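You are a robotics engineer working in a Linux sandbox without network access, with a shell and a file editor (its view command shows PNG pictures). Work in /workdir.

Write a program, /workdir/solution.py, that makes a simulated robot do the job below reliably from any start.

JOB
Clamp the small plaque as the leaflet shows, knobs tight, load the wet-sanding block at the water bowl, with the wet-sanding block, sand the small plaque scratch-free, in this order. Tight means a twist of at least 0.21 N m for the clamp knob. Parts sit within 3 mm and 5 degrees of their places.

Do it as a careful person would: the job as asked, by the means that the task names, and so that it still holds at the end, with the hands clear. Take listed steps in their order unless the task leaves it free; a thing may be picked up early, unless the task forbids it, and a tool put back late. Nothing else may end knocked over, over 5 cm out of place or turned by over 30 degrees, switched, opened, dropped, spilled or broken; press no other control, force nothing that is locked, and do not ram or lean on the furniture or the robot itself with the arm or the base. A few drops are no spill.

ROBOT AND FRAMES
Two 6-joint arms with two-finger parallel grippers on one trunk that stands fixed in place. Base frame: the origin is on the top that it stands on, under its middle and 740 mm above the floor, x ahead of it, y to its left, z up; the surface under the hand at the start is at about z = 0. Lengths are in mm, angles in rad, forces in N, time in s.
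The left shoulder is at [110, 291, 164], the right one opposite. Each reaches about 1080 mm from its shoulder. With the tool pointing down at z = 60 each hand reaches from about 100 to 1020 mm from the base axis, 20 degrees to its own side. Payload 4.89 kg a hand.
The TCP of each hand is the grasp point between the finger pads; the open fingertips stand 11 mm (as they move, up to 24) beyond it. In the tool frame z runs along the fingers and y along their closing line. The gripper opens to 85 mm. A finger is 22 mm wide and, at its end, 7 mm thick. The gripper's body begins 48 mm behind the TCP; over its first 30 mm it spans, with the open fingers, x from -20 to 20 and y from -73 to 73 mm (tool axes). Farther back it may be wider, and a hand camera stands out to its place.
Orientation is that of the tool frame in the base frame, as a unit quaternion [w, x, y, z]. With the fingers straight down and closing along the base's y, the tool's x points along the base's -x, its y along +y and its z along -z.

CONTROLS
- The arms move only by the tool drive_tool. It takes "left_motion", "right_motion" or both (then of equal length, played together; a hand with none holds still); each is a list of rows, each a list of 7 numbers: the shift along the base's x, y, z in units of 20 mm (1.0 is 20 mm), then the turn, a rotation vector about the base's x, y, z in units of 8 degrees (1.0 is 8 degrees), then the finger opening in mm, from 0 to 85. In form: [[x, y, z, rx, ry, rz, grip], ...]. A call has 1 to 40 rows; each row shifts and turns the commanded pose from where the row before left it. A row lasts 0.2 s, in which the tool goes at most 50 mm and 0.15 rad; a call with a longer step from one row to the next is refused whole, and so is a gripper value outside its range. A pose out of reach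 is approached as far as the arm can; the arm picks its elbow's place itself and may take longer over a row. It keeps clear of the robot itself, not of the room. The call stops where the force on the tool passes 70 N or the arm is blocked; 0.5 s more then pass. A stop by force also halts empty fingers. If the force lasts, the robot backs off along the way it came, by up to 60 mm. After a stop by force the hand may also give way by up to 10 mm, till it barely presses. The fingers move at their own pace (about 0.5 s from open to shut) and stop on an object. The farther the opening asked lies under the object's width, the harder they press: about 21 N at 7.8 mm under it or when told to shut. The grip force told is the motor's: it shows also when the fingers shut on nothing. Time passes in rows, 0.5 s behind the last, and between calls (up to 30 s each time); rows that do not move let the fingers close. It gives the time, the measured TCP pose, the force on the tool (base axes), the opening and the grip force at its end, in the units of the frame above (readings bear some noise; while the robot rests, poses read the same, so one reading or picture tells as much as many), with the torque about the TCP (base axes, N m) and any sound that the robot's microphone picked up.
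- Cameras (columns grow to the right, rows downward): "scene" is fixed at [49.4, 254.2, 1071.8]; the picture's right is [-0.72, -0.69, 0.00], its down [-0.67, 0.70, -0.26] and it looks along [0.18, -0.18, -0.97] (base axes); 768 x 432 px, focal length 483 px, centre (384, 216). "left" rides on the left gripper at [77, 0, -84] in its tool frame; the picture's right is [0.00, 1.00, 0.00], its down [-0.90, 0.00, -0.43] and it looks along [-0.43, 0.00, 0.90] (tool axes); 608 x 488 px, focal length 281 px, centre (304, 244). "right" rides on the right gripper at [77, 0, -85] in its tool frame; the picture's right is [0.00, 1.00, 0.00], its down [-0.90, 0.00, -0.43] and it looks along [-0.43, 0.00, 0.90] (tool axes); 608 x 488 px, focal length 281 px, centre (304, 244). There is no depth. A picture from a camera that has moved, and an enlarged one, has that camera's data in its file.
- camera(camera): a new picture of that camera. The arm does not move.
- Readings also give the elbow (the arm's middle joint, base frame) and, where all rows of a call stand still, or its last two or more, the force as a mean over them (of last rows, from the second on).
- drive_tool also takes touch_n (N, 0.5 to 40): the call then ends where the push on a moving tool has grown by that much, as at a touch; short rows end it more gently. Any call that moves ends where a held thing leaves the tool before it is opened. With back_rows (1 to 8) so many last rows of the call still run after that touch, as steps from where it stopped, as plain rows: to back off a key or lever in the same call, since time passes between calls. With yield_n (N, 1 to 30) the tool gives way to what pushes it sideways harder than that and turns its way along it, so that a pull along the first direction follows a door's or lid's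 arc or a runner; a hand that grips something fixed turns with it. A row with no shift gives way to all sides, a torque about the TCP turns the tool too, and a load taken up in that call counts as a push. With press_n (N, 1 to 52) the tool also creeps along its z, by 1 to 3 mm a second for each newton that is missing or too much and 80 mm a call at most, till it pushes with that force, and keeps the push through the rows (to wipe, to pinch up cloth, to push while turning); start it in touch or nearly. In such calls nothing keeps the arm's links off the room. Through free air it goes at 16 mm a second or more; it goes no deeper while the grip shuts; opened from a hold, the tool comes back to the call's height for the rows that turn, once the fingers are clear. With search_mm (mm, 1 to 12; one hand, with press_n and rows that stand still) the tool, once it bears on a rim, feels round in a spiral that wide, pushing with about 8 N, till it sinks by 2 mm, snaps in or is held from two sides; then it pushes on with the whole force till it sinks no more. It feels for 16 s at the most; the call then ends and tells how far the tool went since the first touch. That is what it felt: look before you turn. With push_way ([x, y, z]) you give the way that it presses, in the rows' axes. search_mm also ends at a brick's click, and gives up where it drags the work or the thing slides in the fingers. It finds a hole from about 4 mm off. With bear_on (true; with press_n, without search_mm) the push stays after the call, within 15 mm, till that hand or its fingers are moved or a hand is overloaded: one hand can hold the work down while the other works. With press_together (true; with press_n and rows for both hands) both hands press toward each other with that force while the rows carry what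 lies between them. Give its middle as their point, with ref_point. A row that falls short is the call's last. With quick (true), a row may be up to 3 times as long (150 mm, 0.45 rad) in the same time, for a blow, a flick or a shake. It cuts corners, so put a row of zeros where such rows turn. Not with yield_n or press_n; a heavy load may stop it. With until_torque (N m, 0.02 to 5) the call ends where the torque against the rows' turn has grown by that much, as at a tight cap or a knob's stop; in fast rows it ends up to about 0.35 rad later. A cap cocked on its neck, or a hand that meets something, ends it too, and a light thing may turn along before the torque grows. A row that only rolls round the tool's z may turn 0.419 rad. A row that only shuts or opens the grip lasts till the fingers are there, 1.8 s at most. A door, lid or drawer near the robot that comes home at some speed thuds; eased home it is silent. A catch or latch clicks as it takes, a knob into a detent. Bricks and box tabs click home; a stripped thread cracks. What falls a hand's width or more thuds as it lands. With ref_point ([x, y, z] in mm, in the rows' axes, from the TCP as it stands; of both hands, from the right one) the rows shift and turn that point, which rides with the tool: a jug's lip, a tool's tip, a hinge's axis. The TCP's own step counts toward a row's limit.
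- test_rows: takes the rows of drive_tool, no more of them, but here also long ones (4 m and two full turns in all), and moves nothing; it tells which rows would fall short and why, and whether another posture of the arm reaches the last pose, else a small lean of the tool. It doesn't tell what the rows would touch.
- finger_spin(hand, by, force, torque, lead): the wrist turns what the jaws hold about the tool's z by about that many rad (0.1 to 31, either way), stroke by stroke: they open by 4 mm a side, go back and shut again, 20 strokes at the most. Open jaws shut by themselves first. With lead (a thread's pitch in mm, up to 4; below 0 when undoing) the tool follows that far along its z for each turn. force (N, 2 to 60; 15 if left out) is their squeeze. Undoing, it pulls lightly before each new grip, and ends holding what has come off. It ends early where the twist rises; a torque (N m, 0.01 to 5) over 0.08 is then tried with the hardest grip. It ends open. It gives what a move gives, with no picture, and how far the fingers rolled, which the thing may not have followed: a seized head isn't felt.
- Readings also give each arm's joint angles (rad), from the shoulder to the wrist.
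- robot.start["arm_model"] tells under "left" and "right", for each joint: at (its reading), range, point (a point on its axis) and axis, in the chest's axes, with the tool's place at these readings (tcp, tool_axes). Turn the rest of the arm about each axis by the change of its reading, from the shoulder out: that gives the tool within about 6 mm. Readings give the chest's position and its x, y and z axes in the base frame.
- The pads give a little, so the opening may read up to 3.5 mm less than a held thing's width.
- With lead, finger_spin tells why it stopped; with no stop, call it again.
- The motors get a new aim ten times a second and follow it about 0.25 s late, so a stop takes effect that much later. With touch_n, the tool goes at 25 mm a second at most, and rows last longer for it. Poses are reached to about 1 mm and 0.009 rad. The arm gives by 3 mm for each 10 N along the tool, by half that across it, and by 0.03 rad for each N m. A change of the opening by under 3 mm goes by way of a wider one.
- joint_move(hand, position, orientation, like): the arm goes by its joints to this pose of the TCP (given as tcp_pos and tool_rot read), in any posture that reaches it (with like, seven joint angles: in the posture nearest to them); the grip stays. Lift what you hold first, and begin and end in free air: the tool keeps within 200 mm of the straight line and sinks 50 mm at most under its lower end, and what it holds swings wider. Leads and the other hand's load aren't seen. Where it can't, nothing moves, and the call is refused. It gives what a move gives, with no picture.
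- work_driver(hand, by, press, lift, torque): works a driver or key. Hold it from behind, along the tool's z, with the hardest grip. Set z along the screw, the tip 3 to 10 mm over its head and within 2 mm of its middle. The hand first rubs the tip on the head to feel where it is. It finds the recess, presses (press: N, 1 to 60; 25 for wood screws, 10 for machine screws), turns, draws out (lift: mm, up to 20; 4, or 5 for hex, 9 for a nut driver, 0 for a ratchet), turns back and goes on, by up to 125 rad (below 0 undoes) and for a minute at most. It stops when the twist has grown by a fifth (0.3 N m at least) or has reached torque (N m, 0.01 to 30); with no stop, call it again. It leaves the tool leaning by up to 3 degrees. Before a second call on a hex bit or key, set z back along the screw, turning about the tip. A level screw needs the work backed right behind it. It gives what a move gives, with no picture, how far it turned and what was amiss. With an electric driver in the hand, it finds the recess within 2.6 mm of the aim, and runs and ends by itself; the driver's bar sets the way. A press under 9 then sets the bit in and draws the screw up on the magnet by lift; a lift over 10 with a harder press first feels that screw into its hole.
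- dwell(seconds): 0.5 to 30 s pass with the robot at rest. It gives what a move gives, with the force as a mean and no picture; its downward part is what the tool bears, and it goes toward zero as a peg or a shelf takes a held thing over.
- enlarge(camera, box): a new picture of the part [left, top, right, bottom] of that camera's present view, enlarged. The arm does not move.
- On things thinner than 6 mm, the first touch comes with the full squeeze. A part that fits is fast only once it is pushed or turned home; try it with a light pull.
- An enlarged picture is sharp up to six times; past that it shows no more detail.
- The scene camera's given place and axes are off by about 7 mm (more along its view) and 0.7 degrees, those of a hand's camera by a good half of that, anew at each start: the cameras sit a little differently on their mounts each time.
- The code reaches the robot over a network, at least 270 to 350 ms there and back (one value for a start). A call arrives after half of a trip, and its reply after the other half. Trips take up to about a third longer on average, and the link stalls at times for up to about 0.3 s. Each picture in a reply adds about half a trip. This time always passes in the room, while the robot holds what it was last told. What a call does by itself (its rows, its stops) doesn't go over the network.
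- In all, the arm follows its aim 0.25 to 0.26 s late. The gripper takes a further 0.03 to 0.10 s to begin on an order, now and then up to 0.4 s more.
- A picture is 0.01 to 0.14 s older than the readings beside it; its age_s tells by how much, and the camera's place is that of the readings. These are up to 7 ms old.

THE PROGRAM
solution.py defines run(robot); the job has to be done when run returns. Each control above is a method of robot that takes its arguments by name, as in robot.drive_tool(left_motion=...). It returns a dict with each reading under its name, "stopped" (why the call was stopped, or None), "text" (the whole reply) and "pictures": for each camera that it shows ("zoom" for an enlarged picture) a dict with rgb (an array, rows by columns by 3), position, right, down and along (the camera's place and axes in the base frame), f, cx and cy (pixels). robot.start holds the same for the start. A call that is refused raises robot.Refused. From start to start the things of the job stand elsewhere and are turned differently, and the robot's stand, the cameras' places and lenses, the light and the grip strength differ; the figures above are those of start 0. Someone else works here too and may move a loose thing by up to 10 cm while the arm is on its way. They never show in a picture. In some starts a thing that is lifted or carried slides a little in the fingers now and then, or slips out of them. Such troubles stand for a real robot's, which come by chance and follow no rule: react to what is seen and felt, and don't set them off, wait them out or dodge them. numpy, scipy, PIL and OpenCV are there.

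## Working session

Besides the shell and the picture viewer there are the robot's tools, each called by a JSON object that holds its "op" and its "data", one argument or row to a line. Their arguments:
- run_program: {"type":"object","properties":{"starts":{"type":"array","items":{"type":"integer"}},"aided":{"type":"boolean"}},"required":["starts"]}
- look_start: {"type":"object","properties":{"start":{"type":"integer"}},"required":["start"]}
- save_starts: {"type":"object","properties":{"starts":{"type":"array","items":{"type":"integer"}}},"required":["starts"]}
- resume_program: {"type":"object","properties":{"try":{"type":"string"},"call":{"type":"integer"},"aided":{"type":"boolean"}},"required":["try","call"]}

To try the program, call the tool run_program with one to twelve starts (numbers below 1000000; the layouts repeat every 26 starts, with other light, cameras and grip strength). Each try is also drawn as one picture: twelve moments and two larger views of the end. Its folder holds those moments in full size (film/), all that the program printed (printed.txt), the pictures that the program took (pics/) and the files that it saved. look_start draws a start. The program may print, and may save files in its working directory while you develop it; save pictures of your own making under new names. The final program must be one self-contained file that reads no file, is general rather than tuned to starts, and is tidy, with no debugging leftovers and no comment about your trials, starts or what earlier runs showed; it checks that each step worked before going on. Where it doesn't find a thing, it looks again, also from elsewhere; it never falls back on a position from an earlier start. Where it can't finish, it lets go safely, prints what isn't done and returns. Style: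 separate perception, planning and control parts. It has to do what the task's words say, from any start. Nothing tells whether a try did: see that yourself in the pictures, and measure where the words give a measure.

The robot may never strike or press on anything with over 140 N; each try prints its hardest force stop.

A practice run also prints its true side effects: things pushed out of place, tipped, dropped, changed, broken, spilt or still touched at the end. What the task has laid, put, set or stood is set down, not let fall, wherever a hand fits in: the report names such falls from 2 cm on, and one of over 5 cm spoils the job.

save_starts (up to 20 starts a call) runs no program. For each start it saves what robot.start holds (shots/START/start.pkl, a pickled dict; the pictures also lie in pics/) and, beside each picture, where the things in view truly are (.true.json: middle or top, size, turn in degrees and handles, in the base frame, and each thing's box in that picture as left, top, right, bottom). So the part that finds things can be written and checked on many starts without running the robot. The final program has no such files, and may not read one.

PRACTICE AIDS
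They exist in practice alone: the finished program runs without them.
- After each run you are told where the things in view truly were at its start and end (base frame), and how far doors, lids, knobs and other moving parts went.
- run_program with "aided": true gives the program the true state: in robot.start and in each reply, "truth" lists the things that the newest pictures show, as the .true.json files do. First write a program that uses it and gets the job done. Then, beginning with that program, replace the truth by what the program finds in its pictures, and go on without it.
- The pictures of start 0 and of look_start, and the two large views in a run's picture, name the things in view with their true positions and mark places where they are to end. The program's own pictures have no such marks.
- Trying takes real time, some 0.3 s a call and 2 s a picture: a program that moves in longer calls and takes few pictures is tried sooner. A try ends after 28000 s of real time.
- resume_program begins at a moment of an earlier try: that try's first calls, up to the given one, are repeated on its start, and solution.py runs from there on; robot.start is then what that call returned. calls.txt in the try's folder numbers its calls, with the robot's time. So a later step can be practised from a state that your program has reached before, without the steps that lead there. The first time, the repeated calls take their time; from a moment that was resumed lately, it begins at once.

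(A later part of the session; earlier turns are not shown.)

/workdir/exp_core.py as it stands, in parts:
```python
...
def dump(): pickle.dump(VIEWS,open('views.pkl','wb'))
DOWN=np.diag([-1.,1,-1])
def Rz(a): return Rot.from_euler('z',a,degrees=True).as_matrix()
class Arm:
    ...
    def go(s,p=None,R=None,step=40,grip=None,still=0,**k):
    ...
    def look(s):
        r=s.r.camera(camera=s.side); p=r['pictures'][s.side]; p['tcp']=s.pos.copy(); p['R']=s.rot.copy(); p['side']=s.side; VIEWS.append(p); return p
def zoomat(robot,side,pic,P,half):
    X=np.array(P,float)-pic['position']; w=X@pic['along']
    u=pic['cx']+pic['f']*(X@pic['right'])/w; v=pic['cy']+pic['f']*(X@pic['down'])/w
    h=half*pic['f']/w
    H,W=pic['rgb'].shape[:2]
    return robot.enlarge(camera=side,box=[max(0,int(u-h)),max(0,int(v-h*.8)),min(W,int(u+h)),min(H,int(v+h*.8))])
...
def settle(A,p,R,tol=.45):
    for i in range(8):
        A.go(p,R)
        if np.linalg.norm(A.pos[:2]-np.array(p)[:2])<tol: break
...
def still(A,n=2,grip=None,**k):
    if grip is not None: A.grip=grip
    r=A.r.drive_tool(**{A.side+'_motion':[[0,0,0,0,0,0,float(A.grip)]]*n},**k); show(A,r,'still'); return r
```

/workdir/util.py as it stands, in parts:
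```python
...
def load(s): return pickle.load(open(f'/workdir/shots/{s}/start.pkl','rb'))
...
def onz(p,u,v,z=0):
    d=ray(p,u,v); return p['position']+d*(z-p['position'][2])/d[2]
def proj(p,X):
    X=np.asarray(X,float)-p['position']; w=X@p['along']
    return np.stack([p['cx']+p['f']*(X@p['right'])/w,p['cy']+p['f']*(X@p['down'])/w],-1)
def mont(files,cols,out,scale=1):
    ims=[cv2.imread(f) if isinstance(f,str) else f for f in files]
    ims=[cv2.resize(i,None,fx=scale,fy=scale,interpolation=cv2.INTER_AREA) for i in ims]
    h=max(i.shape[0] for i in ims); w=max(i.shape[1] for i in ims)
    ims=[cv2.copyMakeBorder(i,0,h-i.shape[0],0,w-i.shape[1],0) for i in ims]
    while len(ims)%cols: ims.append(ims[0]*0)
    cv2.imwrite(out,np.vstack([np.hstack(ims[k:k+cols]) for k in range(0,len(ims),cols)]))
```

View /workdir/v/a.png

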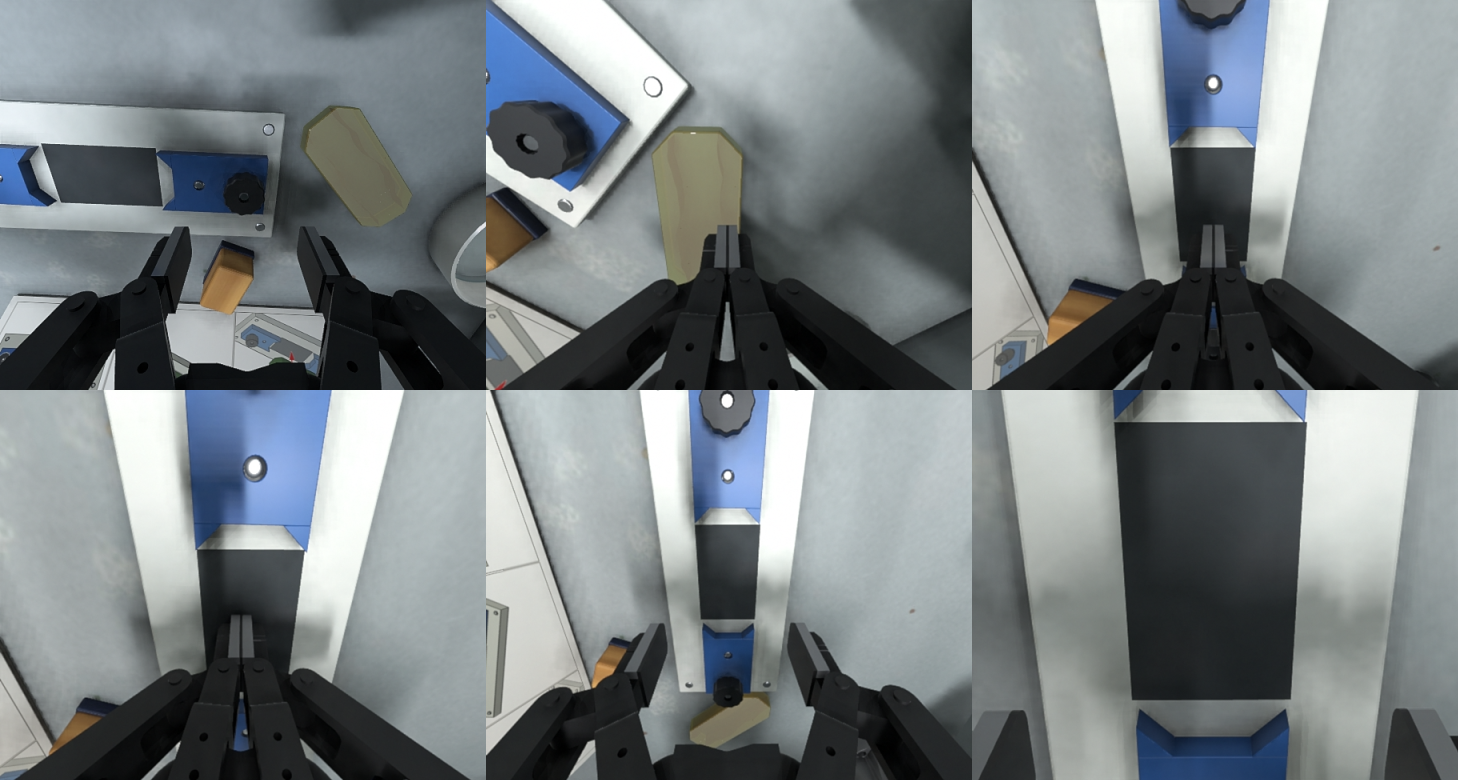

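```bash
cd /workdir; d=$(ls -d runs/* | tail -1); python3 -c "
from util import *
V=pickle.load(open('$d/views.pkl','rb'))
print(onz(V[0],358/.8,167/.8,16))
V=pickle.load(open('runs/010_start0/views.pkl','rb'))
print(onz(V[5],100+(180/.8),60+(553-342)/.8,14))
"; sed -n '84,96p' $d/calls.txt; ls $d/film
```

```text
[276.46732432 327.88238154  16.        ]
[280.84929498 321.51599193  14.        ]
84 443.4 s camera
85 445.6 s drive_tool
86 447.9 s drive_tool
87 449.9 s drive_tool
88 451.2 s drive_tool
89 452.2 s drive_tool
90 453.9 s drive_tool
91 455.3 s drive_tool
92 456.5 s drive_tool
93 456.9 s camera
94 458.8 s drive_tool
95 460.4 s drive_tool
96 461.5 s drive_tool
00_0s.png
01_12s.png
02_23s.png
03_42s.png
04_53s.png
05_72s.png
06_89s.png
07_158s.png
08_256s.png
09_347s.png
10_442s.png
11_489s.png
```

```bash
cd /workdir; cat exp_core.py > solution.py; cat >> solution.py <<'EOF'
import re
def rows_for(A,way):
    p,R=A.pos,A.rot; out=[]
    for q,S in way:
        q=np.array(q,float)
        out.append([*map(float,(q-p)/20),*map(float,np.degrees(Rot.from_matrix(S@R.T).as_rotvec())/8),float(A.grip)]); p,R=q,S
    return out
def run(robot):
    L=Arm(robot,'left'); R=Arm(robot,'right'); log=[]
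    R.go([450,-420,350]); L.go([420,330,300])
    def test(A,way,tag):
        r=robot.test_rows(**{A.side+'_motion':rows_for(A,way)}); print(tag,r['text'][:230]); log.append((A.side,tag,way,r['text'],A.last))
    Ry=lambda a:Rot.from_euler('y',a,degrees=True).as_matrix()
    Rx=lambda a:Rot.from_euler('x',a,degrees=True).as_matrix()
    for z in (25,40,60,100,150,250,350):
        for yaw in (0,90,-90,150):
            S=Rz(yaw)@DOWN; test(L,[([420,420,z],S),([160,420,z],S)],('L in',z,yaw))
    for z in (25,60):
      for nm,T in (('y+15',Ry(15)),('y+30',Ry(30)),('x+15',Rx(15)),('x+30',Rx(30)),('x-15',Rx(-15)),('x-30',Rx(-30))):
        for yaw in (0,90,-90):
            S=T@Rz(yaw)@DOWN; test(L,[([420,420,z],S),([100,420,z],S)],('L in',z,yaw,nm))
    for z in (25,60,100,200,300,400):
        test(R,[([600,-420,z],DOWN),([1100,-420,z],DOWN)],('R out',z))
    for A in (R,):
      for z in (25,100,250):
        for a in (0,-45,-90,45):
          for yaw in (0,90,-90,150):
            u=np.array([np.cos(np.radians(a)),np.sin(np.radians(a))])
            test(A,[([350,-100,z],Rz(yaw)@DOWN),([*(u*(220 if a<0 else 180)+([60,0] if a==-90 else 0)),z],Rz(yaw)@DOWN),([0,0,z],Rz(yaw)@DOWN)],('pole',z,a,yaw))
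    pickle.dump(log,open('log.pkl','wb'))
EOF
python3 - <<'EOF'
from util import *
for s in range(26):
    p=load(s)['pictures']['scene']
    xs,ys=np.meshgrid(np.arange(100,500,2.),np.arange(-150,650,2.),indexing='ij')
    uv=proj(p,np.stack([xs,ys,xs*0+16],-1)).astype('float32')-.5
    g=cv2.remap(p['rgb'].mean(2).astype('float32'),uv[...,0],uv[...,1],cv2.INTER_LINEAR)
    best=[]
    for a in range(-20,21,2):
        T=np.zeros((120,200),'float32'); W=T.copy()
        def box(I,w,h,v): cv2.fillPoly(I,[np.round(cv2.boxPoints(((100,60),(w/2,h/2),a))).astype(int)],v)
        box(T,330,140,.5); box(T,310,120,1);box(T,96,56,0.05); box(W,330,140,1)
        r=cv2.matchTemplate(g,T,cv2.TM_CCOEFF_NORMED,mask=W); r[~np.isfinite(r)]=0; i,j=np.unravel_index(r.argmax(),r.shape); best.append((r.max(),100+2*(i+60),-150+2*(j+100),a))
    b=max(best); print(s,np.round(b,2),'rL',round(np.hypot(b[1]-60,b[2]-420)),'rR',round(np.hypot(b[1]-60,b[2]+420)),'far stud rL',round(np.hypot(b[1]-60,b[2]+124-420)),'rR',round(np.hypot(b[1]-60,b[2]+544)))
EOF
```

```text
0 [  0.91 304.    92.     0.  ] rL 409 rR 567 far stud rL 318 rR 681
1 [  0.88 286.   124.     0.  ] rL 372 rR 589 far stud rL 284 rR 705
2 [  0.93 290.   100.     0.  ] rL 394 rR 569 far stud rL 302 rR 684
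3 [  0.9 292.  104.    0. ] rL 392 rR 573 far stud rL 301 rR 688
4 [  0.9 290.  108.    0. ] rL 388 rR 576 far stud rL 297 rR 691
5 [  0.85 290.   100.     0.  ] rL 394 rR 569 far stud rL 302 rR 684
6 [  0.93 300.   112.     0.  ] rL 390 rR 584 far stud rL 302 rR 699
7 [  0.63 308.   272.     2.  ] rL 289 rR 735 far stud rL 249 rR 853
8 [  0.93 300.   156.     0.  ] rL 357 rR 624 far stud rL 278 rR 740
9 [  0.88 288.   110.     0.  ] rL 385 rR 577 far stud rL 294 rR 693
10 [  0.87 286.   208.    -2.  ] rL 310 rR 667 far stud rL 243 rR 785
11 [3.50e-01 2.86e+02 4.04e+02 0.00e+00] rL 227 rR 854 far stud rL 250 rR 975
12 [  0.91 246.    98.     0.  ] rL 372 rR 550 far stud rL 272 rR 668
13 [  0.72 294.   292.     0.  ] rL 267 rR 749 far stud rL 234 rR 868
14 [  0.9 290.  112.    0. ] rL 384 rR 580 far stud rL 295 rR 695
15 [  0.45 220.   118.    -8.  ] rL 342 rR 561 far stud rL 239 rR 681
16 [  0.89 294.   112.     0.  ] rL 387 rR 581 far stud rL 298 rR 696
17 [  0.87 292.   106.     0.  ] rL 390 rR 575 far stud rL 300 rR 690
18 [  0.87 288.   114.     0.  ] rL 382 rR 581 far stud rL 292 rR 696
19 [  0.85 290.   100.    -2.  ] rL 394 rR 569 far stud rL 302 rR 684
20 [  0.73 306.   208.     0.  ] rL 325 rR 674 far stud rL 261 rR 791
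21 [  0.92 302.   108.     0.  ] rL 395 rR 581 far stud rL 306 rR 695
22 [  0.9 286.  110.    0. ] rL 384 rR 576 far stud rL 293 rR 692
23 [  0.88 318.   106.    -2.  ] rL 406 rR 586 far stud rL 320 rR 699
24 [ 3.50e-01  3.04e+02  4.08e+02 -2.00e+00] rL 244 rR 863 far stud rL 268 rR 983
25 [  0.53 306.   318.     0.  ] rL 266 rR 778 far stud rL 247 rR 896
```

{"op": "run_program", "data": {
  "starts": [0]
}}

```text
start 0: the program ran to its end; ended at 45 s after 120 calls; force stops 0; side effects: none; picture: runs/012_start0/film.png
truly, at the start (base frame, mm): small plaque middle [282.0, 331.0, 9.0], turned 44.0 degrees; jig jaw middle [185.0, -153.0, 6.0], turned 68.0 degrees; jig jaw middle [120.0, 96.0, 6.0], turned 0.0 degrees; clamp knob middle [281.0, -119.0, 10.0], turned 140.0 degrees; clamp knob middle [378.0, -134.0, 10.0], turned 137.0 degrees; wet-sanding block middle [406.0, 215.0, 21.0], turned 159.0 degrees; water bowl middle [343.0, 492.0, 22.0], turned -76.0 degrees; sanding leaflet middle [564.0, 157.0, 133.0], turned -91.0 degrees
truly, at the end (base frame, mm): small plaque middle [282.0, 331.0, 9.0], turned 44.0 degrees; jig jaw middle [185.0, -153.0, 6.0], turned 68.0 degrees; jig jaw middle [120.0, 96.0, 6.0], turned 0.0 degrees; clamp knob middle [281.0, -119.0, 10.0], turned 140.0 degrees; clamp knob middle [378.0, -134.0, 10.0], turned 137.0 degrees; wet-sanding block middle [406.0, 215.0, 21.0], turned 159.0 degrees; water bowl middle [343.0, 492.0, 22.0], turned -76.0 degrees; sanding leaflet middle [564.0, 157.0, 133.0], turned -91.0 degrees; orange t-shirt middle [353.0, -317.0, 31.0]
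d 0.0 rad; no clear posture reaches the last pose from here; it does with the tool turned by [-0.524, 0.0, 0.0] rad about the base 
('pole', 250, -45, 90) right hand would fall short: row 3 (row 3: the arm would meet the robot's body; short by 43.0 mm and 0.0 rad; no clear posture reaches the last pose from here)
('pole', 250, -45, -90) right hand would fall short: row 3 (row 3: the arm would meet the robot's body; short by 43.0 mm and 0.0 rad; no clear posture reaches the last pose from here)
('pole', 250, -45, 150) right hand would fall short: row 3 (row 3: the arm would meet the robot's body; short by 23.0 mm and 0.0 rad; no clear posture reaches the last pose from here; it does with the tool turned by [-0.227, 0.14, 0.0] rad about the base
('pole', 250, -90, 0) right hand would fall short: row 3 (row 3: the arm would meet the robot's body; short by 32.0 mm and 0.0 rad; no clear posture reaches the last pose from here; it does with the tool turned by [-0.524, 0.0, 0.0] rad about the base 
('pole', 250, -90, 90) right hand would fall short: row 3 (row 3: the arm would meet the robot's body; short by 36.0 mm and 0.0 rad; no clear posture reaches the last pose from here)
('pole', 250, -90, -90) right hand would fall short: row 3 (row 3: the arm would meet the robot's body; short by 34.0 mm and 0.0 rad; no clear posture reaches the last pose from here)
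('pole', 250, -90, 150) right hand would fall short: row 3 (row 3: the arm would meet the robot's body; short by 32.0 mm and 0.0 rad; no clear posture reaches the last pose from here; it does with the tool turned by [-0.227, 0.14, 0.0] rad about the base
('pole', 250, 45, 0) right hand would fall short: row 3 (row 3: the arm would meet the robot's body; short by 44.0 mm and 0.0 rad; no clear posture reaches the last pose from here; it does with the tool turned by [-0.524, 0.0, 0.0] rad about the base 
('pole', 250, 45, 90) right hand would fall short: row 3 (row 3: the arm would meet the robot's body; short by 47.0 mm and 0.0 rad; no clear posture reaches the last pose from here)
('pole', 250, 45, -90) right hand would fall short: row 3 (row 3: the arm would meet the robot's body; short by 47.0 mm and 0.0 rad; no clear posture reaches the last pose from here)
('pole', 250, 45, 150) right hand would fall short: row 3 (row 3: the arm would meet the robot's body; short by 12.0 mm and 0.0 rad; no clear posture reaches the last pose from here; it does with the tool turned by [-0.227, 0.14, 0.0] rad about the base
```

```bash
cd /workdir; d=$(ls -d runs/* | tail -1); echo $d; python3 - <<EOF
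import pickle,re
o=''
for side,tag,way,t,last in pickle.load(open('$d/log.pkl','rb')):
    m=re.search(r'\(row (\d+): (.*?); short by ([\d.]+)',t)
    o+=str(tag).replace("'","").replace(' ','')+(' r%s %s %s'%(m.group(1),m.group(2).replace('the arm would meet ','')[:16],m.group(3)) if m else t[:30])+' | '
print(o)
EOF
```

```text
runs/012_start0
(Lin,25,0) r2 the robot's body 152.0 | (Lin,25,90) r2 the robot's body 151.0 | (Lin,25,-90) r2 the robot's body 149.0 | (Lin,25,150) r2 the robot's body 150.0 | (Lin,40,0) r2 the robot's body 140.0 | (Lin,40,90) r2 the robot's body 137.0 | (Lin,40,-90) r2 the robot's body 134.0 | (Lin,40,150) r2 the robot's body 135.0 | (Lin,60,0) r2 the robot's body 118.0 | (Lin,60,90) r2 the robot's body 116.0 | (Lin,60,-90) r2 the robot's body 113.0 | (Lin,60,150) r2 the robot's body 114.0 | (Lin,100,0) r2 the robot's body 94.0 | (Lin,100,90) r2 the robot's body 94.0 | (Lin,100,-90) r2 the robot's body 92.0 | (Lin,100,150) r2 the robot's body 109.0 | (Lin,150,0) r2 the robot's body 91.0 | (Lin,150,90) r2 the robot's body 89.0 | (Lin,150,-90) r2 the robot's body 88.0 | (Lin,150,150) r2 the robot's body 106.0 | (Lin,250,0) r2 the robot's body 57.0 | (Lin,250,90) r2 the robot's body 56.0 | (Lin,250,-90) r2 the robot's body 54.0 | (Lin,250,150) r2 the robot's body 57.0 | (Lin,350,0) r2 the robot's body 53.0 | (Lin,350,90) r2 the robot's body 54.0 | (Lin,350,-90) r2 the robot's body 53.0 | (Lin,350,150) r2 the robot's body 52.0 | (Lin,25,0,y+15) r2 the robot's body 136.0 | (Lin,25,90,y+15) r2 the robot's body 136.0 | (Lin,25,-90,y+15) r2 the robot's body 134.0 | (Lin,25,0,y+30) r2 the robot's body 83.0 | (Lin,25,90,y+30) r2 the robot's body 115.0 | (Lin,25,-90,y+30) r2 the robot's body 115.0 | (Lin,25,0,x+15) r2 the robot's body 213.0 | (Lin,25,90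,x+15) r2 the robot's body 212.0 | (Lin,25,-90,x+15) r2 the robot's body 209.0 | (Lin,25,0,x+30) r2 the robot's body 202.0 | (Lin,25,90,x+30) r2 the robot's body 200.0 | (Lin,25,-90,x+30) r2 the robot's body 197.0 | (Lin,25,0,x-15) r2 the robot's body 191.0 | (Lin,25,90,x-15) r2 the robot's body 190.0 | (Lin,25,-90,x-15) r2 the robot's body 187.0 | (Lin,25,0,x-30) r2 the robot's body 167.0 | (Lin,25,90,x-30) r2 the robot's body 175.0 | (Lin,25,-90,x-30) r2 the robot's body 162.0 | (Lin,60,0,y+15) r2 the robot's body 120.0 | (Lin,60,90,y+15) r2 the robot's body 121.0 | (Lin,60,-90,y+15) r2 the robot's body 119.0 | (Lin,60,0,y+30) r2 the robot's body 86.0 | (Lin,60,90,y+30) r2 the robot's body 92.0 | (Lin,60,-90,y+30) r2 the robot's body 92.0 | (Lin,60,0,x+15) r2 the robot's body 189.0 | (Lin,60,90,x+15) r2 the robot's body 187.0 | (Lin,60,-90,x+15) r2 the robot's body 184.0 | (Lin,60,0,x+30) r2 the robot's body 183.0 | (Lin,60,90,x+30) r2 the robot's body 181.0 | (Lin,60,-90,x+30) r2 the robot's body 178.0 | (Lin,60,0,x-15) r2 the robot's body 167.0 | (Lin,60,90,x-15) r2 the robot's body 169.0 | (Lin,60,-90,x-15) r2 the robot's body 165.0 | (Lin,60,0,x-30) r2 the robot's body 174.0 | (Lin,60,90,x-30) r2 the robot's body 174.0 | (Lin,60,-90,x-30) r2 the robot's body 166.0 | (Rout,25) r2 joint 3 at its e 120.0 | (Rout,60) r2 joint 3 at its e 126.0 | (Rout,100) r2 joint 3 at its e 136.0 | (Rout,200) r2 joint 3 at its e 162.0 | (Rout,300) r2 joint 3 at its e 206.0 | (Rout,400) r2 joint 3 at its e 264.0 | (pole,25,0,0) r3 the robot's body 109.0 | (pole,25,0,90) r3 the robot's body 111.0 | (pole,25,0,-90) r3 the robot's body 111.0 | (pole,25,0,150) r3 the robot's body 73.0 | (pole,25,-45,0) r3 the robot's body 88.0 | (pole,25,-45,90) r3 the robot's body 88.0 | (pole,25,-45,-90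) r3 the robot's body 86.0 | (pole,25,-45,150) r3 the robot's body 73.0 | (pole,25,-90,0) r2 the robot's body 91.0 | (pole,25,-90,90) r2 the robot's body 93.0 | (pole,25,-90,-90) r2 the robot's body 93.0 | (pole,25,-90,150) r2 the robot's body 97.0 | (pole,25,45,0) r3 the robot's body 88.0 | (pole,25,45,90) r3 the robot's body 91.0 | (pole,25,45,-90) r2 the other arm 8.0 | (pole,25,45,150) r3 the robot's body 112.0 | (pole,100,0,0) r3 the robot's body 91.0 | (pole,100,0,90) r3 the robot's body 84.0 | (pole,100,0,-90) r3 the robot's body 84.0 | (pole,100,0,150) r3 the robot's body 49.0 | (pole,100,-45,0) r3 the robot's body 63.0 | (pole,100,-45,90) r3 the robot's body 60.0 | (pole,100,-45,-90) r3 the robot's body 62.0 | (pole,100,-45,150) r3 the robot's body 57.0 | (pole,100,-90,0) r3 the robot's body 83.0 | (pole,100,-90,90) r3 the robot's body 53.0 | (pole,100,-90,-90) r3 the robot's body 43.0 | (pole,100,-90,150) r2 the robot's body 29.0 | (pole,100,45,0) r3 the robot's body 64.0 | (pole,100,45,90) r3 the robot's body 66.0 | (pole,100,45,-90) r2 the other arm 7.0 | (pole,100,45,150) r3 the robot's body 86.0 | (pole,250,0,0) r3 the robot's body 53.0 | (pole,250,0,90) r3 the robot's body 49.0 | (pole,250,0,-90) r3 the robot's body 48.0 | (pole,250,0,150) r3 the robot's body 14.0 | (pole,250,-45,0) r3 the robot's body 48.0 | (pole,250,-45,90) r3 the robot's body 43.0 | (pole,250,-45,-90) r3 the robot's body 43.0 | (pole,250,-45,150) r3 the robot's body 23.0 | (pole,250,-90,0) r3 the robot's body 32.0 | (pole,250,-90,90) r3 the robot's body 36.0 | (pole,250,-90,-90) r3 the robot's body 34.0 | (pole,250,-90,150) r3 the robot's body 32.0 | (pole,250,45,0) r3 the robot's body 44.0 | (pole,250,45,90) r3 the robot's body 47.0 | (pole,250,45,-90) r3 the robot's body 47.0 | (pole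,250,45,150) r3 the robot's body 12.0 | 
```

```bash
cd /workdir; cat exp_core.py > solution.py; cat >> solution.py <<'EOF'
Ry=lambda a:Rot.from_euler('y',a,degrees=True).as_matrix()
def run(robot):
    global VERB
    VERB=True
    robot.start=robot.dwell(seconds=.5)
    L=Arm(robot,'left'); R=Arm(robot,'right')
    J=np.array([295.1,104.8])
    L.go([480,440,450])
    c=np.array([282,331.]); 
    R.go([*c,120],Rz(44)@DOWN,grip=72); settle(R,[*c,50],Rz(44)@DOWN,.8); R.go([*c,25],step=5); g=R.pos.copy(); still(R,1,0)
    if R.w<45: return
    R.go([*c,105]); R.look(); R.go([*J,105],Rz(90)@DOWN); settle(R,[*J,g[2]+33],Rz(90)@DOWN,.6); R.look()
    R.go([*J,g[2]+10],step=2,touch_n=4); still(R,3,press_n=8,search_mm=3); R.look()
    still(R,1,70); R.go([*J,120]); p=R.look(); zoomat(robot,'right',p,[*J,34],70)
    R.go([300,-250,250],DOWN)
    L.go([420,330,200])
    c=np.array([406,215.]); S=Rz(-21)@DOWN
    L.go([*c,120],S,grip=60); settle(L,[*c,80],S,.8); L.go([*c,42],step=8); g=L.pos.copy(); still(L,1,0)
    L.go([*c,120]); L.look()
    L.go([345,478,120],DOWN); L.look()
    L.go([345,478,80]); L.go([345,478,40],step=4,touch_n=3); still(L,5); L.look(); robot.camera(camera='scene')
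    L.go([345,478,120]); L.look()
    L.go([*J,120],Rz(90)@DOWN); L.look()
    L.go([*J,g[2]+42]); L.go([*J,g[2]+25],step=2,touch_n=3); L.look()
    dump()
EOF
```

```text
(no output)
```

{"op": "resume_program", "data": {
  "try": "runs/011_start0",
  "call": 85
}}

```text
start 0: the program ran to its end; ended at 525 s after 46 calls; force stops 0; side effects: sand block is still touched; picture: runs/013_start0/film.png
truly, at the start (base frame, mm): small plaque middle [282.0, 331.0, 9.0], turned 44.0 degrees; jig jaw middle [185.0, -153.0, 6.0], turned 68.0 degrees; jig jaw middle [120.0, 96.0, 6.0], turned 0.0 degrees; clamp knob middle [281.0, -119.0, 10.0], turned 140.0 degrees; clamp knob middle [378.0, -134.0, 10.0], turned 137.0 degrees; wet-sanding block middle [406.0, 215.0, 21.0], turned 159.0 degrees; water bowl middle [343.0, 492.0, 22.0], turned -76.0 degrees; sanding leaflet middle [564.0, 157.0, 133.0], turned -91.0 degrees
truly, at the end (base frame, mm): small plaque middle [294.0, 106.0, 25.0], turned 90.0 degrees; jig jaw middle [294.0, 9.0, 22.0], turned -91.0 degrees; jig jaw middle [295.0, 202.0, 22.0], turned 90.0 degrees; clamp knob middle [295.0, -19.0, 38.0], turned 118.0 degrees; clamp knob middle [295.0, 229.0, 38.0], turned 70.0 degrees; wet-sanding block middle [294.0, 103.0, 55.0], turned -90.0 degrees; water bowl middle [343.0, 492.0, 22.0], turned -76.0 degrees; orange t-shirt middle [353.0, -317.0, 31.0]; sanding leaflet middle [564.0, 157.0, 133.0], turned -91.0 degrees
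0.9 -0.5] w 60.3 rot [-0.61 -0.12  0.02] t 499.9
left go [406. 215.  42.] -> [406.7 215.1  44.1] f [-0.1  1.2 -0.1] w 60.3 rot [0.04 0.23 0.27] t 501.7
still [406.6 215.1  44.1] f [0.1 0.7 0.3] m [-0.02, 0.04, 0.02] w 38.0 20.3 t 503.0 stops so far: 1
left go [406. 215. 120.] -> [405.9 215.6 119.1] f [-0.2  0.7 -0.9] w 38.0 rot [ 0.23 -0.04 -0.2 ] t 504.2
left go [345. 478. 120.] -> [349.9 439.1 119. ] f [ 0.7  0.8 -0.7] w 38.0 rot [-0.57 -0.57 -2.52] t 507.9
     the left forearm leant on something, up to 132 N | hardest press of base, trunk or arm so far: 116 N | stops so far: 2 | stopped in row 7 (left hand): the arm was blocked (forearm on something outside); the commanded pose is now the measured one
left go [345. 478.  80.] -> [348.6 439.5 106. ] f [ 0.4 -1.3 -0.9] w 38.0 rot [-0.46 -0.46 -2.06] t 510.8
     the left forearm leant on something, up to 157 N | hardest press of base, trunk or arm so far: 143 N | stops so far: 3 | stopped in row 2 (left hand): the arm was blocked; the commanded pose is now the measured one
left go [345. 478.  40.] -> [347.8 451.6  88.7] f [0.9 0.3 0.1] w 38.0 rot [-0.46 -0.34 -1.49] t 513.1
     the left forearm leant on something, up to 47 N | hardest press of base, trunk or arm so far: 143 N | stops so far: 3 | stopped in row 7 (left hand): the force on the tool changed by as much as was asked; the commanded pose now lies on the row's line, as far along as the tool got
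still [347.7 451.4  88.7] f [0.4 0.5 0.2] m [0.0, 0.02, -0.03] w 38.0 21.0 t 515.0 hardest press of base, trunk or arm so far: 143 N | stops so far: 3
left go [345. 478. 120.] -> [345.7 452.   90.5] f [ 1.2  0.1 -1.1] w 38.0 rot [-0.69 -0.23 -1.6 ] t 517.2
     the left forearm leant on something, up to 50 N | hardest press of base, trunk or arm so far: 143 N | stops so far: 4 | stopped in row 2 (left hand): the arm was blocked (forearm on something outside); the commanded pose is now the measured one
left go [295.1 104.8 120. ] -> [295.3 105.3 120.2] f [ 0.7  0.3 -0.1] w 38.0 rot [-0.32  0.16 -0.16] t 521.1
left go [295.1 104.8  86.1] -> [296.6 106.3  86.6] f [ 0.1 -0.1 -0.1] w 38.0 rot [ 0.08 -0.24  0.16] t 522.6
left go [295.1 104.8  69.1] -> [294.2 103.9  77.9] f [ 0.  -0.1 -1.1] w 38.0 rot [ 0.08 -0.24  0.16] t 524.8
     hardest press of base, trunk or arm so far: 143 N | stops so far: 4 | stopped in row 7 (left hand): the force on the tool changed by as much as was asked; the commanded pose now lies on the row's line, as far along as the tool got
```

```bash
cd /workdir; d=$(ls -d runs/* | tail -1); tail -3 $d/calls.txt; head -14 $d/printed.txt | cut -c1-260; python3 -c "
from util import *
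V=pickle.load(open('$d/views.pkl','rb')); print(len(V))
mont([v['rgb'][:,:,::-1] for v in V]+glob.glob('$d/pics/*zoom.png'),4,'v/a.png',0.7)"
```

```text
129 522.6 s drive_tool
130 524.8 s drive_tool
131 525.1 s camera
left go [480. 440. 450.] -> [435.7 421.4 368.4] f [0.3 0.3 0.3] w 85.2 rot [ 0.11 -0.34 -0.11] t 458.5
     the left forearm leant on something, up to 51 N | stops so far: 1 | stopped in row 5 (left hand): the arm was blocked (forearm on something outside); the commanded pose is now the measured one
right go [282. 331. 120.] -> [282.6 331.4 121.2] f [-0.3  0.3 -0.1] w 72.0 rot [-0.42 -0.17  0.16] t 461.7
right go [282. 331.  50.] -> [282.7 331.8  49.4] f [ 0.2  0.6 -0.9] w 72.0 rot [ 0.4  -0.08  0.05] t 463.0
right go [282. 331.  50.] -> [281.9 330.9  48.8] f [ 0.2  0.  -0.2] w 72.0 rot [ 0.06  0.15 -0.42] t 464.0
right go [282. 331.  25.] -> [281.4 330.4  25.7] f [ 0.9 -1.4 -0.2] w 72.0 rot [0.06 0.15 0.2 ] t 465.9
still [281.5 330.5  26.1] f [ 0.5  0.1 -0.6] m [0.04, -0.01, 0.04] w 52.0 20.6 t 467.6 stops so far: 1
right go [282. 331. 105.] -> [281.5 330.5 104.4] f [ 0.4  0.9 -1. ] w 52.0 rot [-0.11 -0.04  0.16] t 468.9
right go [295.1 104.8 105. ] -> [295.8 107.2 102.9] f [-0.1 -0.5 -0.5] w 52.0 rot [ 0.24 -0.08 -0.16] t 471.6
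right go [295.1 104.8  58.7] -> [296.3 103.8  60.6] f [ 0.8  0.9 -1.3] w 52.0 rot [ 0.    0.16 -0.32] t 472.8
right go [295.1 104.8  58.7] -> [294.3 104.2  59.1] f [-0.6 -0.6 -0.5] w 52.0 rot [0.   0.16 0.16] t 473.9
right go [295.1 104.8  58.7] -> [294.2 105.5  58.7] f [-0.1 -0.4 -1.1] w 52.0 rot [-0.41 -0.08  0.16] t 474.9
right go [295.1 104.8  58.7] -> [295.3 104.1  58.7] f [ 0.3 -0.1 -1.3] w 52.0 rot [ 0.24 -0.08  0.16] t 476.0
right go [295.1 104.8  58.7] -> [294.5 105.3  59.4] f [ 0.8 -0.1 -1.1] w 52.0 rot [ 0.24 -0.08 -0.32] t 477.0
10
```

View /workdir/v/a.png

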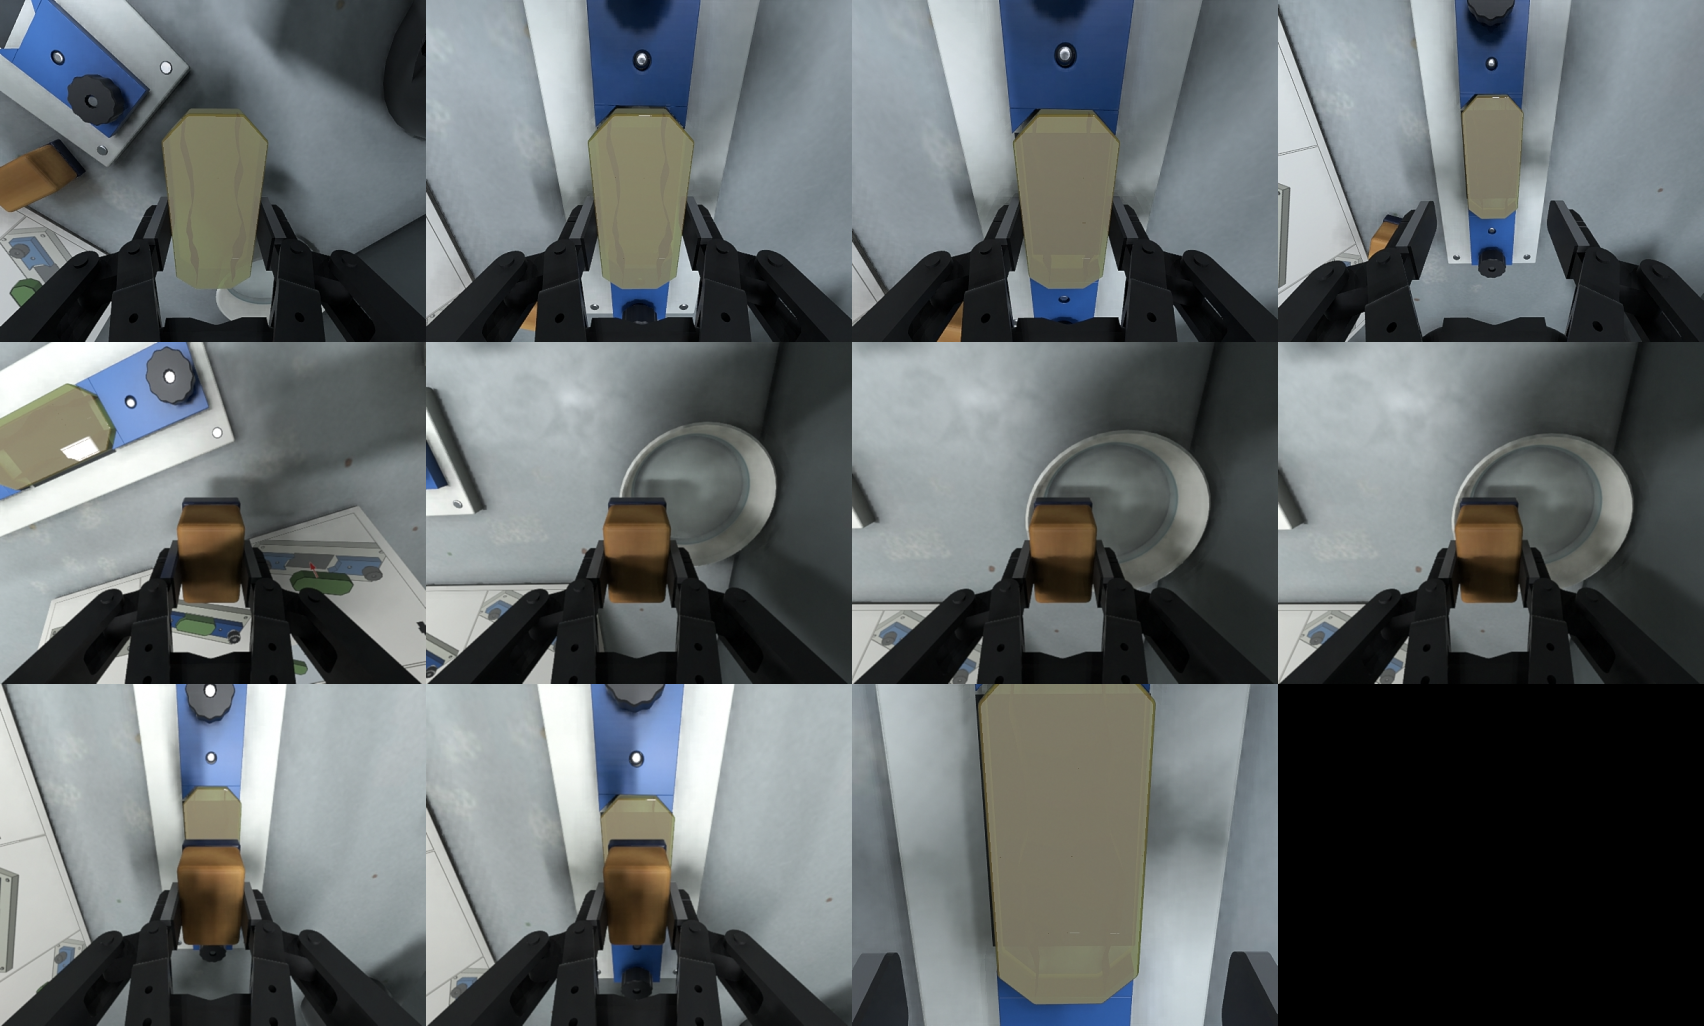

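```bash
cd /workdir; sed -n '96,112p' runs/013_start0/calls.txt | tr '\n' ';'; sed -n '15,24p' runs/013_start0/printed.txt | cut -c1-250; cat exp_core.py > solution.py; cat >> solution.py <<'EOF'
Ry=lambda a:Rot.from_euler('y',a,degrees=True).as_matrix()
def run(robot):
    global VERB
    robot.start=robot.dwell(seconds=.5)
    L=Arm(robot,'left'); R=Arm(robot,'right')
    J=np.array([295.1,104.8])
    L.go([400,390,420])
    c=np.array([282,331.]); 
    R.go([*c,120],Rz(44)@DOWN,grip=72); settle(R,[*c,50],Rz(44)@DOWN,.8); R.go([*c,25],step=5); g=R.pos.copy(); still(R,1,0)
    if R.w<45: return
    R.go([*c,105]); R.go([*J,105],Rz(90)@DOWN); settle(R,[*J,g[2]+33],Rz(90)@DOWN,.8)
    R.go([*J,g[2]+10],step=2,touch_n=4); still(R,3,press_n=8,search_mm=3)
    still(R,1,70); R.go([*J,120]); p=R.look(); zoomat(robot,'right',p,[*J,34],70)
    R.go([300,-250,250],DOWN)
    VERB=True
    L.go([380,330,200])
    c=np.array([406,215.]); S=Rz(-21)@Ry(-20)@DOWN; c=c-5*np.array([np.cos(-.366),np.sin(-.366)])
    L.go([*c,120],S,grip=60); L.go([*c,80],S); L.go([*c,42],step=8); g=L.pos.copy(); still(L,1,0)
    L.go([*c,120]); L.look()
    S=Rz(90)@Ry(-20)@DOWN
    L.go([360,330,120],S)
    L.go([343,480,120],S,touch_n=10); L.look()
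    if L.pos[1]<470: return
    L.go([343,480,80]); L.go([343,480,35],step=4,touch_n=3); still(L,5); L.look()
    L.go([343,480,120]); L.look()
    L.go([*J,120],S); L.look()
    L.go([*J,g[2]+42]); L.go([*J,g[2]+25],step=2,touch_n=3); L.look()
    dump()
EOF
```

```text
96 472.8 s drive_tool;97 473.9 s drive_tool;98 474.9 s drive_tool;99 476.0 s drive_tool;100 477.0 s drive_tool;101 478.1 s drive_tool;102 478.4 s camera;103 481.6 s drive_tool;104 487.9 s drive_tool;105 488.2 s camera;106 489.6 s drive_tool;107 490.9 s drive_tool;108 491.2 s camera;109 491.7 s enlarge;110 495.1 s drive_tool;111 497.2 s drive_tool;112 498.8 s drive_tool;right go [295.1 104.8  58.7] -> [295.2 104.4  57.9] f [ 0.2  0.8 -2.3] w 52.0 rot [-0.41 -0.08  0.16] t 478.1
right go [295.1 104.8  35.7] -> [294.8 104.2  41.7] f [ 0.8  0.5 -0.9] w 52.0 rot [0.   0.16 0.16] t 481.6
     stops so far: 1 | stopped in row 11 (right hand): the force on the tool changed by as much as was asked; the commanded pose now lies on the row's line, as far along as the tool got
still [293.6 105.   41.6] f [ 1.7 -0.2  1.7] m [-0.04, 0.06, 0.03] w 52.0 20.7 t 487.9 the right tool went since the first touch: [-1.0, 0.7, -0.2] | stops so far: 1 | stopped in row 3 (right hand): it sank and bears again, or is held from two sides;
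still [293.5 105.   41.6] f [0.6 0.9 0.2] m [0.0, -0.03, -0.02] w 70.5 0.2 t 489.6 stops so far: 1
right go [295.1 104.8 120. ] -> [295.3 105.3 117.9] f [-0.7 -0.3 -0.3] w 70.5 rot [ 0.32 -0.   -0.32] t 490.9
right go [ 300. -250.  250.] -> [ 299.5 -252.7  252.6] f [ 0.5 -0.2  0.6] w 70.5 rot [0.46 0.34 0.34] t 495.1
left go [420. 330. 200.] -> [418.2 328.6 201.5] f [-0.4  0.   0. ] w 85.2 rot [ 0.    0.23 -0.11] t 497.2
left go [406. 215. 120.] -> [407.1 216.4 116.8] f [ 0.6 -0.5  0.1] w 60.3 rot [ 0.45 -0.08 -0.09] t 498.8
left go [406. 215.  80.] -> [405.8 215.   79.4] f [ 0.5 -0.9 -0.5] w 60.3 rot [-0.61 -0.12  0.02] t 499.9
```

{"op": "resume_program", "data": {
  "try": "runs/011_start0",
  "call": 85
}}

```text
start 0: the program ran to its end; ended at 520 s after 39 calls; force stops 0; side effects: sand block is still touched; picture: runs/014_start0/film.png
truly, at the start (base frame, mm): small plaque middle [282.0, 331.0, 9.0], turned 44.0 degrees; jig jaw middle [185.0, -153.0, 6.0], turned 68.0 degrees; jig jaw middle [120.0, 96.0, 6.0], turned 0.0 degrees; clamp knob middle [281.0, -119.0, 10.0], turned 140.0 degrees; clamp knob middle [378.0, -134.0, 10.0], turned 137.0 degrees; wet-sanding block middle [406.0, 215.0, 21.0], turned 159.0 degrees; water bowl middle [343.0, 492.0, 22.0], turned -76.0 degrees; sanding leaflet middle [564.0, 157.0, 133.0], turned -91.0 degrees
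truly, at the end (base frame, mm): small plaque middle [295.0, 107.0, 31.0], turned 90.0 degrees; jig jaw middle [294.0, 9.0, 22.0], turned -91.0 degrees; jig jaw middle [295.0, 202.0, 22.0], turned 90.0 degrees; clamp knob middle [295.0, -19.0, 38.0], turned 118.0 degrees; clamp knob middle [295.0, 229.0, 38.0], turned 70.0 degrees; wet-sanding block middle [296.0, 110.0, 64.0], turned -90.0 degrees; water bowl middle [343.0, 492.0, 22.0], turned -76.0 degrees; orange t-shirt middle [353.0, -317.0, 31.0]; sanding leaflet middle [564.0, 157.0, 133.0], turned -91.0 degrees
.5  54. ] f [ 0.1 -0.7 -1.4] w 51.8 rot [-0.16  0.16 -0.16] t 475.0
     stopped in row 5 (right hand): the force on the tool changed by as much as was asked; the commanded pose now lies on the row's line, as far along as the tool got
still [295.3 104.1  47.6] f [ 0.2 -0.2  0.5] m [-0.03, -0.02, 0.03] w 51.8 20.7 t 477.8 the right tool went since the first touch: [0.3, -1.2, -5.3] | stopped in row 3 (right hand): it sank and bears again, or is held from two sides; the commanded pose is now the measured one
still [295.3 104.1  47.5] f [ 0.8 -0.1  0. ] m [-0.01, 0.0, -0.01] w 70.1 0.0 t 479.1 
left go [380. 330. 200.] -> [380.1 331.6 203.7] f [0.3 0.6 0.1] w 85.2 rot [0.11 0.11 0.  ] t 486.6
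left go [401.3 216.8 120. ] -> [402.3 215.3 117.8] f [ 0.   0.2 -0.2] w 60.4 rot [ 0.18  0.52 -0.05] t 488.3
left go [401.3 216.8  80. ] -> [400.8 217.1  79.8] f [ 0.5  0.4 -0.4] w 60.4 rot [-0.67 -0.26 -0.05] t 489.3
left go [401.3 216.8  42. ] -> [400.4 216.   40.9] f [-0.2  0.1  0.4] w 60.4 rot [ 0.28 -0.2  -0.01] t 491.2
still [400.2 215.7  41.1] f [-0.2  0.9  2.9] m [-0.04, 0.04, 0.0] w 37.8 21.1 t 492.6 
left go [401.3 216.8 120. ] -> [401.7 217.  119.3] f [ 0.1  0.4 -1.1] w 37.8 rot [0.1  0.19 0.07] t 493.9
left go [360. 330. 120.] -> [360.3 330.4 121.2] f [-0.7 -0.3  0.2] w 37.8 rot [-0.05  0.04  0.25] t 498.1
left go [343. 480. 120.] -> [341.8 481.  122.4] f [ 1.2 -0.1 -0.1] w 37.8 rot [ 0.04 -0.    0.  ] t 504.9
     
left go [343. 480.  80.] -> [342.2 480.3  78. ] f [-0.7  0.2 -0.4] w 37.8 rot [ 0.12  0.   -0.49] t 506.7
left go [343. 480.  35.] -> [345.1 479.2  46.1] f [ 1.6 -0.5  1.1] w 37.8 rot [ 0.04 -0.    0.  ] t 509.6
     stopped in row 10 (left hand): the force on the tool changed by as much as was asked; the commanded pose now lies on the row's line, as far along as the tool got
still [345.1 479.2  46.2] f [-0.5  1.  -0.4] m [0.04, 0.04, -0.01] w 37.8 20.7 t 511.4 
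left go [343. 480. 120.] -> [341.3 480.6 118.6] f [ 0.5 -0.4 -0.6] w 37.8 rot [ 0.03 -0.01  0.08] t 513.2
left go [295.1 104.8 120. ] -> [295.9 103.8 120. ] f [ 0.1 -0.4 -0.4] w 37.8 rot [ 0.2 -0.   0. ] t 516.5
left go [295.1 104.8  82.9] -> [296.1 104.5  84.4] f [-0.9 -1.6  4.1] w 37.8 rot [ 0.28 -0.24 -0.04] t 518.1
left go [295.1 104.8  65.9] -> [296.1 104.6  84.3] f [ 1.3 -0.1 -0.1] w 37.8 rot [ 0.12 -0.27  0.12] t 519.4
     stopped in row 2 (left hand): the force on the tool changed by as much as was asked; the commanded pose now lies on the row's line, as far along as the tool got
```

```bash
cd /workdir; d=$(ls -d runs/* | tail -1); tail -3 $d/calls.txt; python3 -c "
from util import *
V=pickle.load(open('$d/views.pkl','rb')); print(len(V))
mont([v['rgb'][:,:,::-1] for v in V]+glob.glob('$d/pics/*zoom.png'),4,'v/a.png',0.7)"
```

```text
122 518.1 s drive_tool
123 519.4 s drive_tool
124 519.7 s camera
7
```

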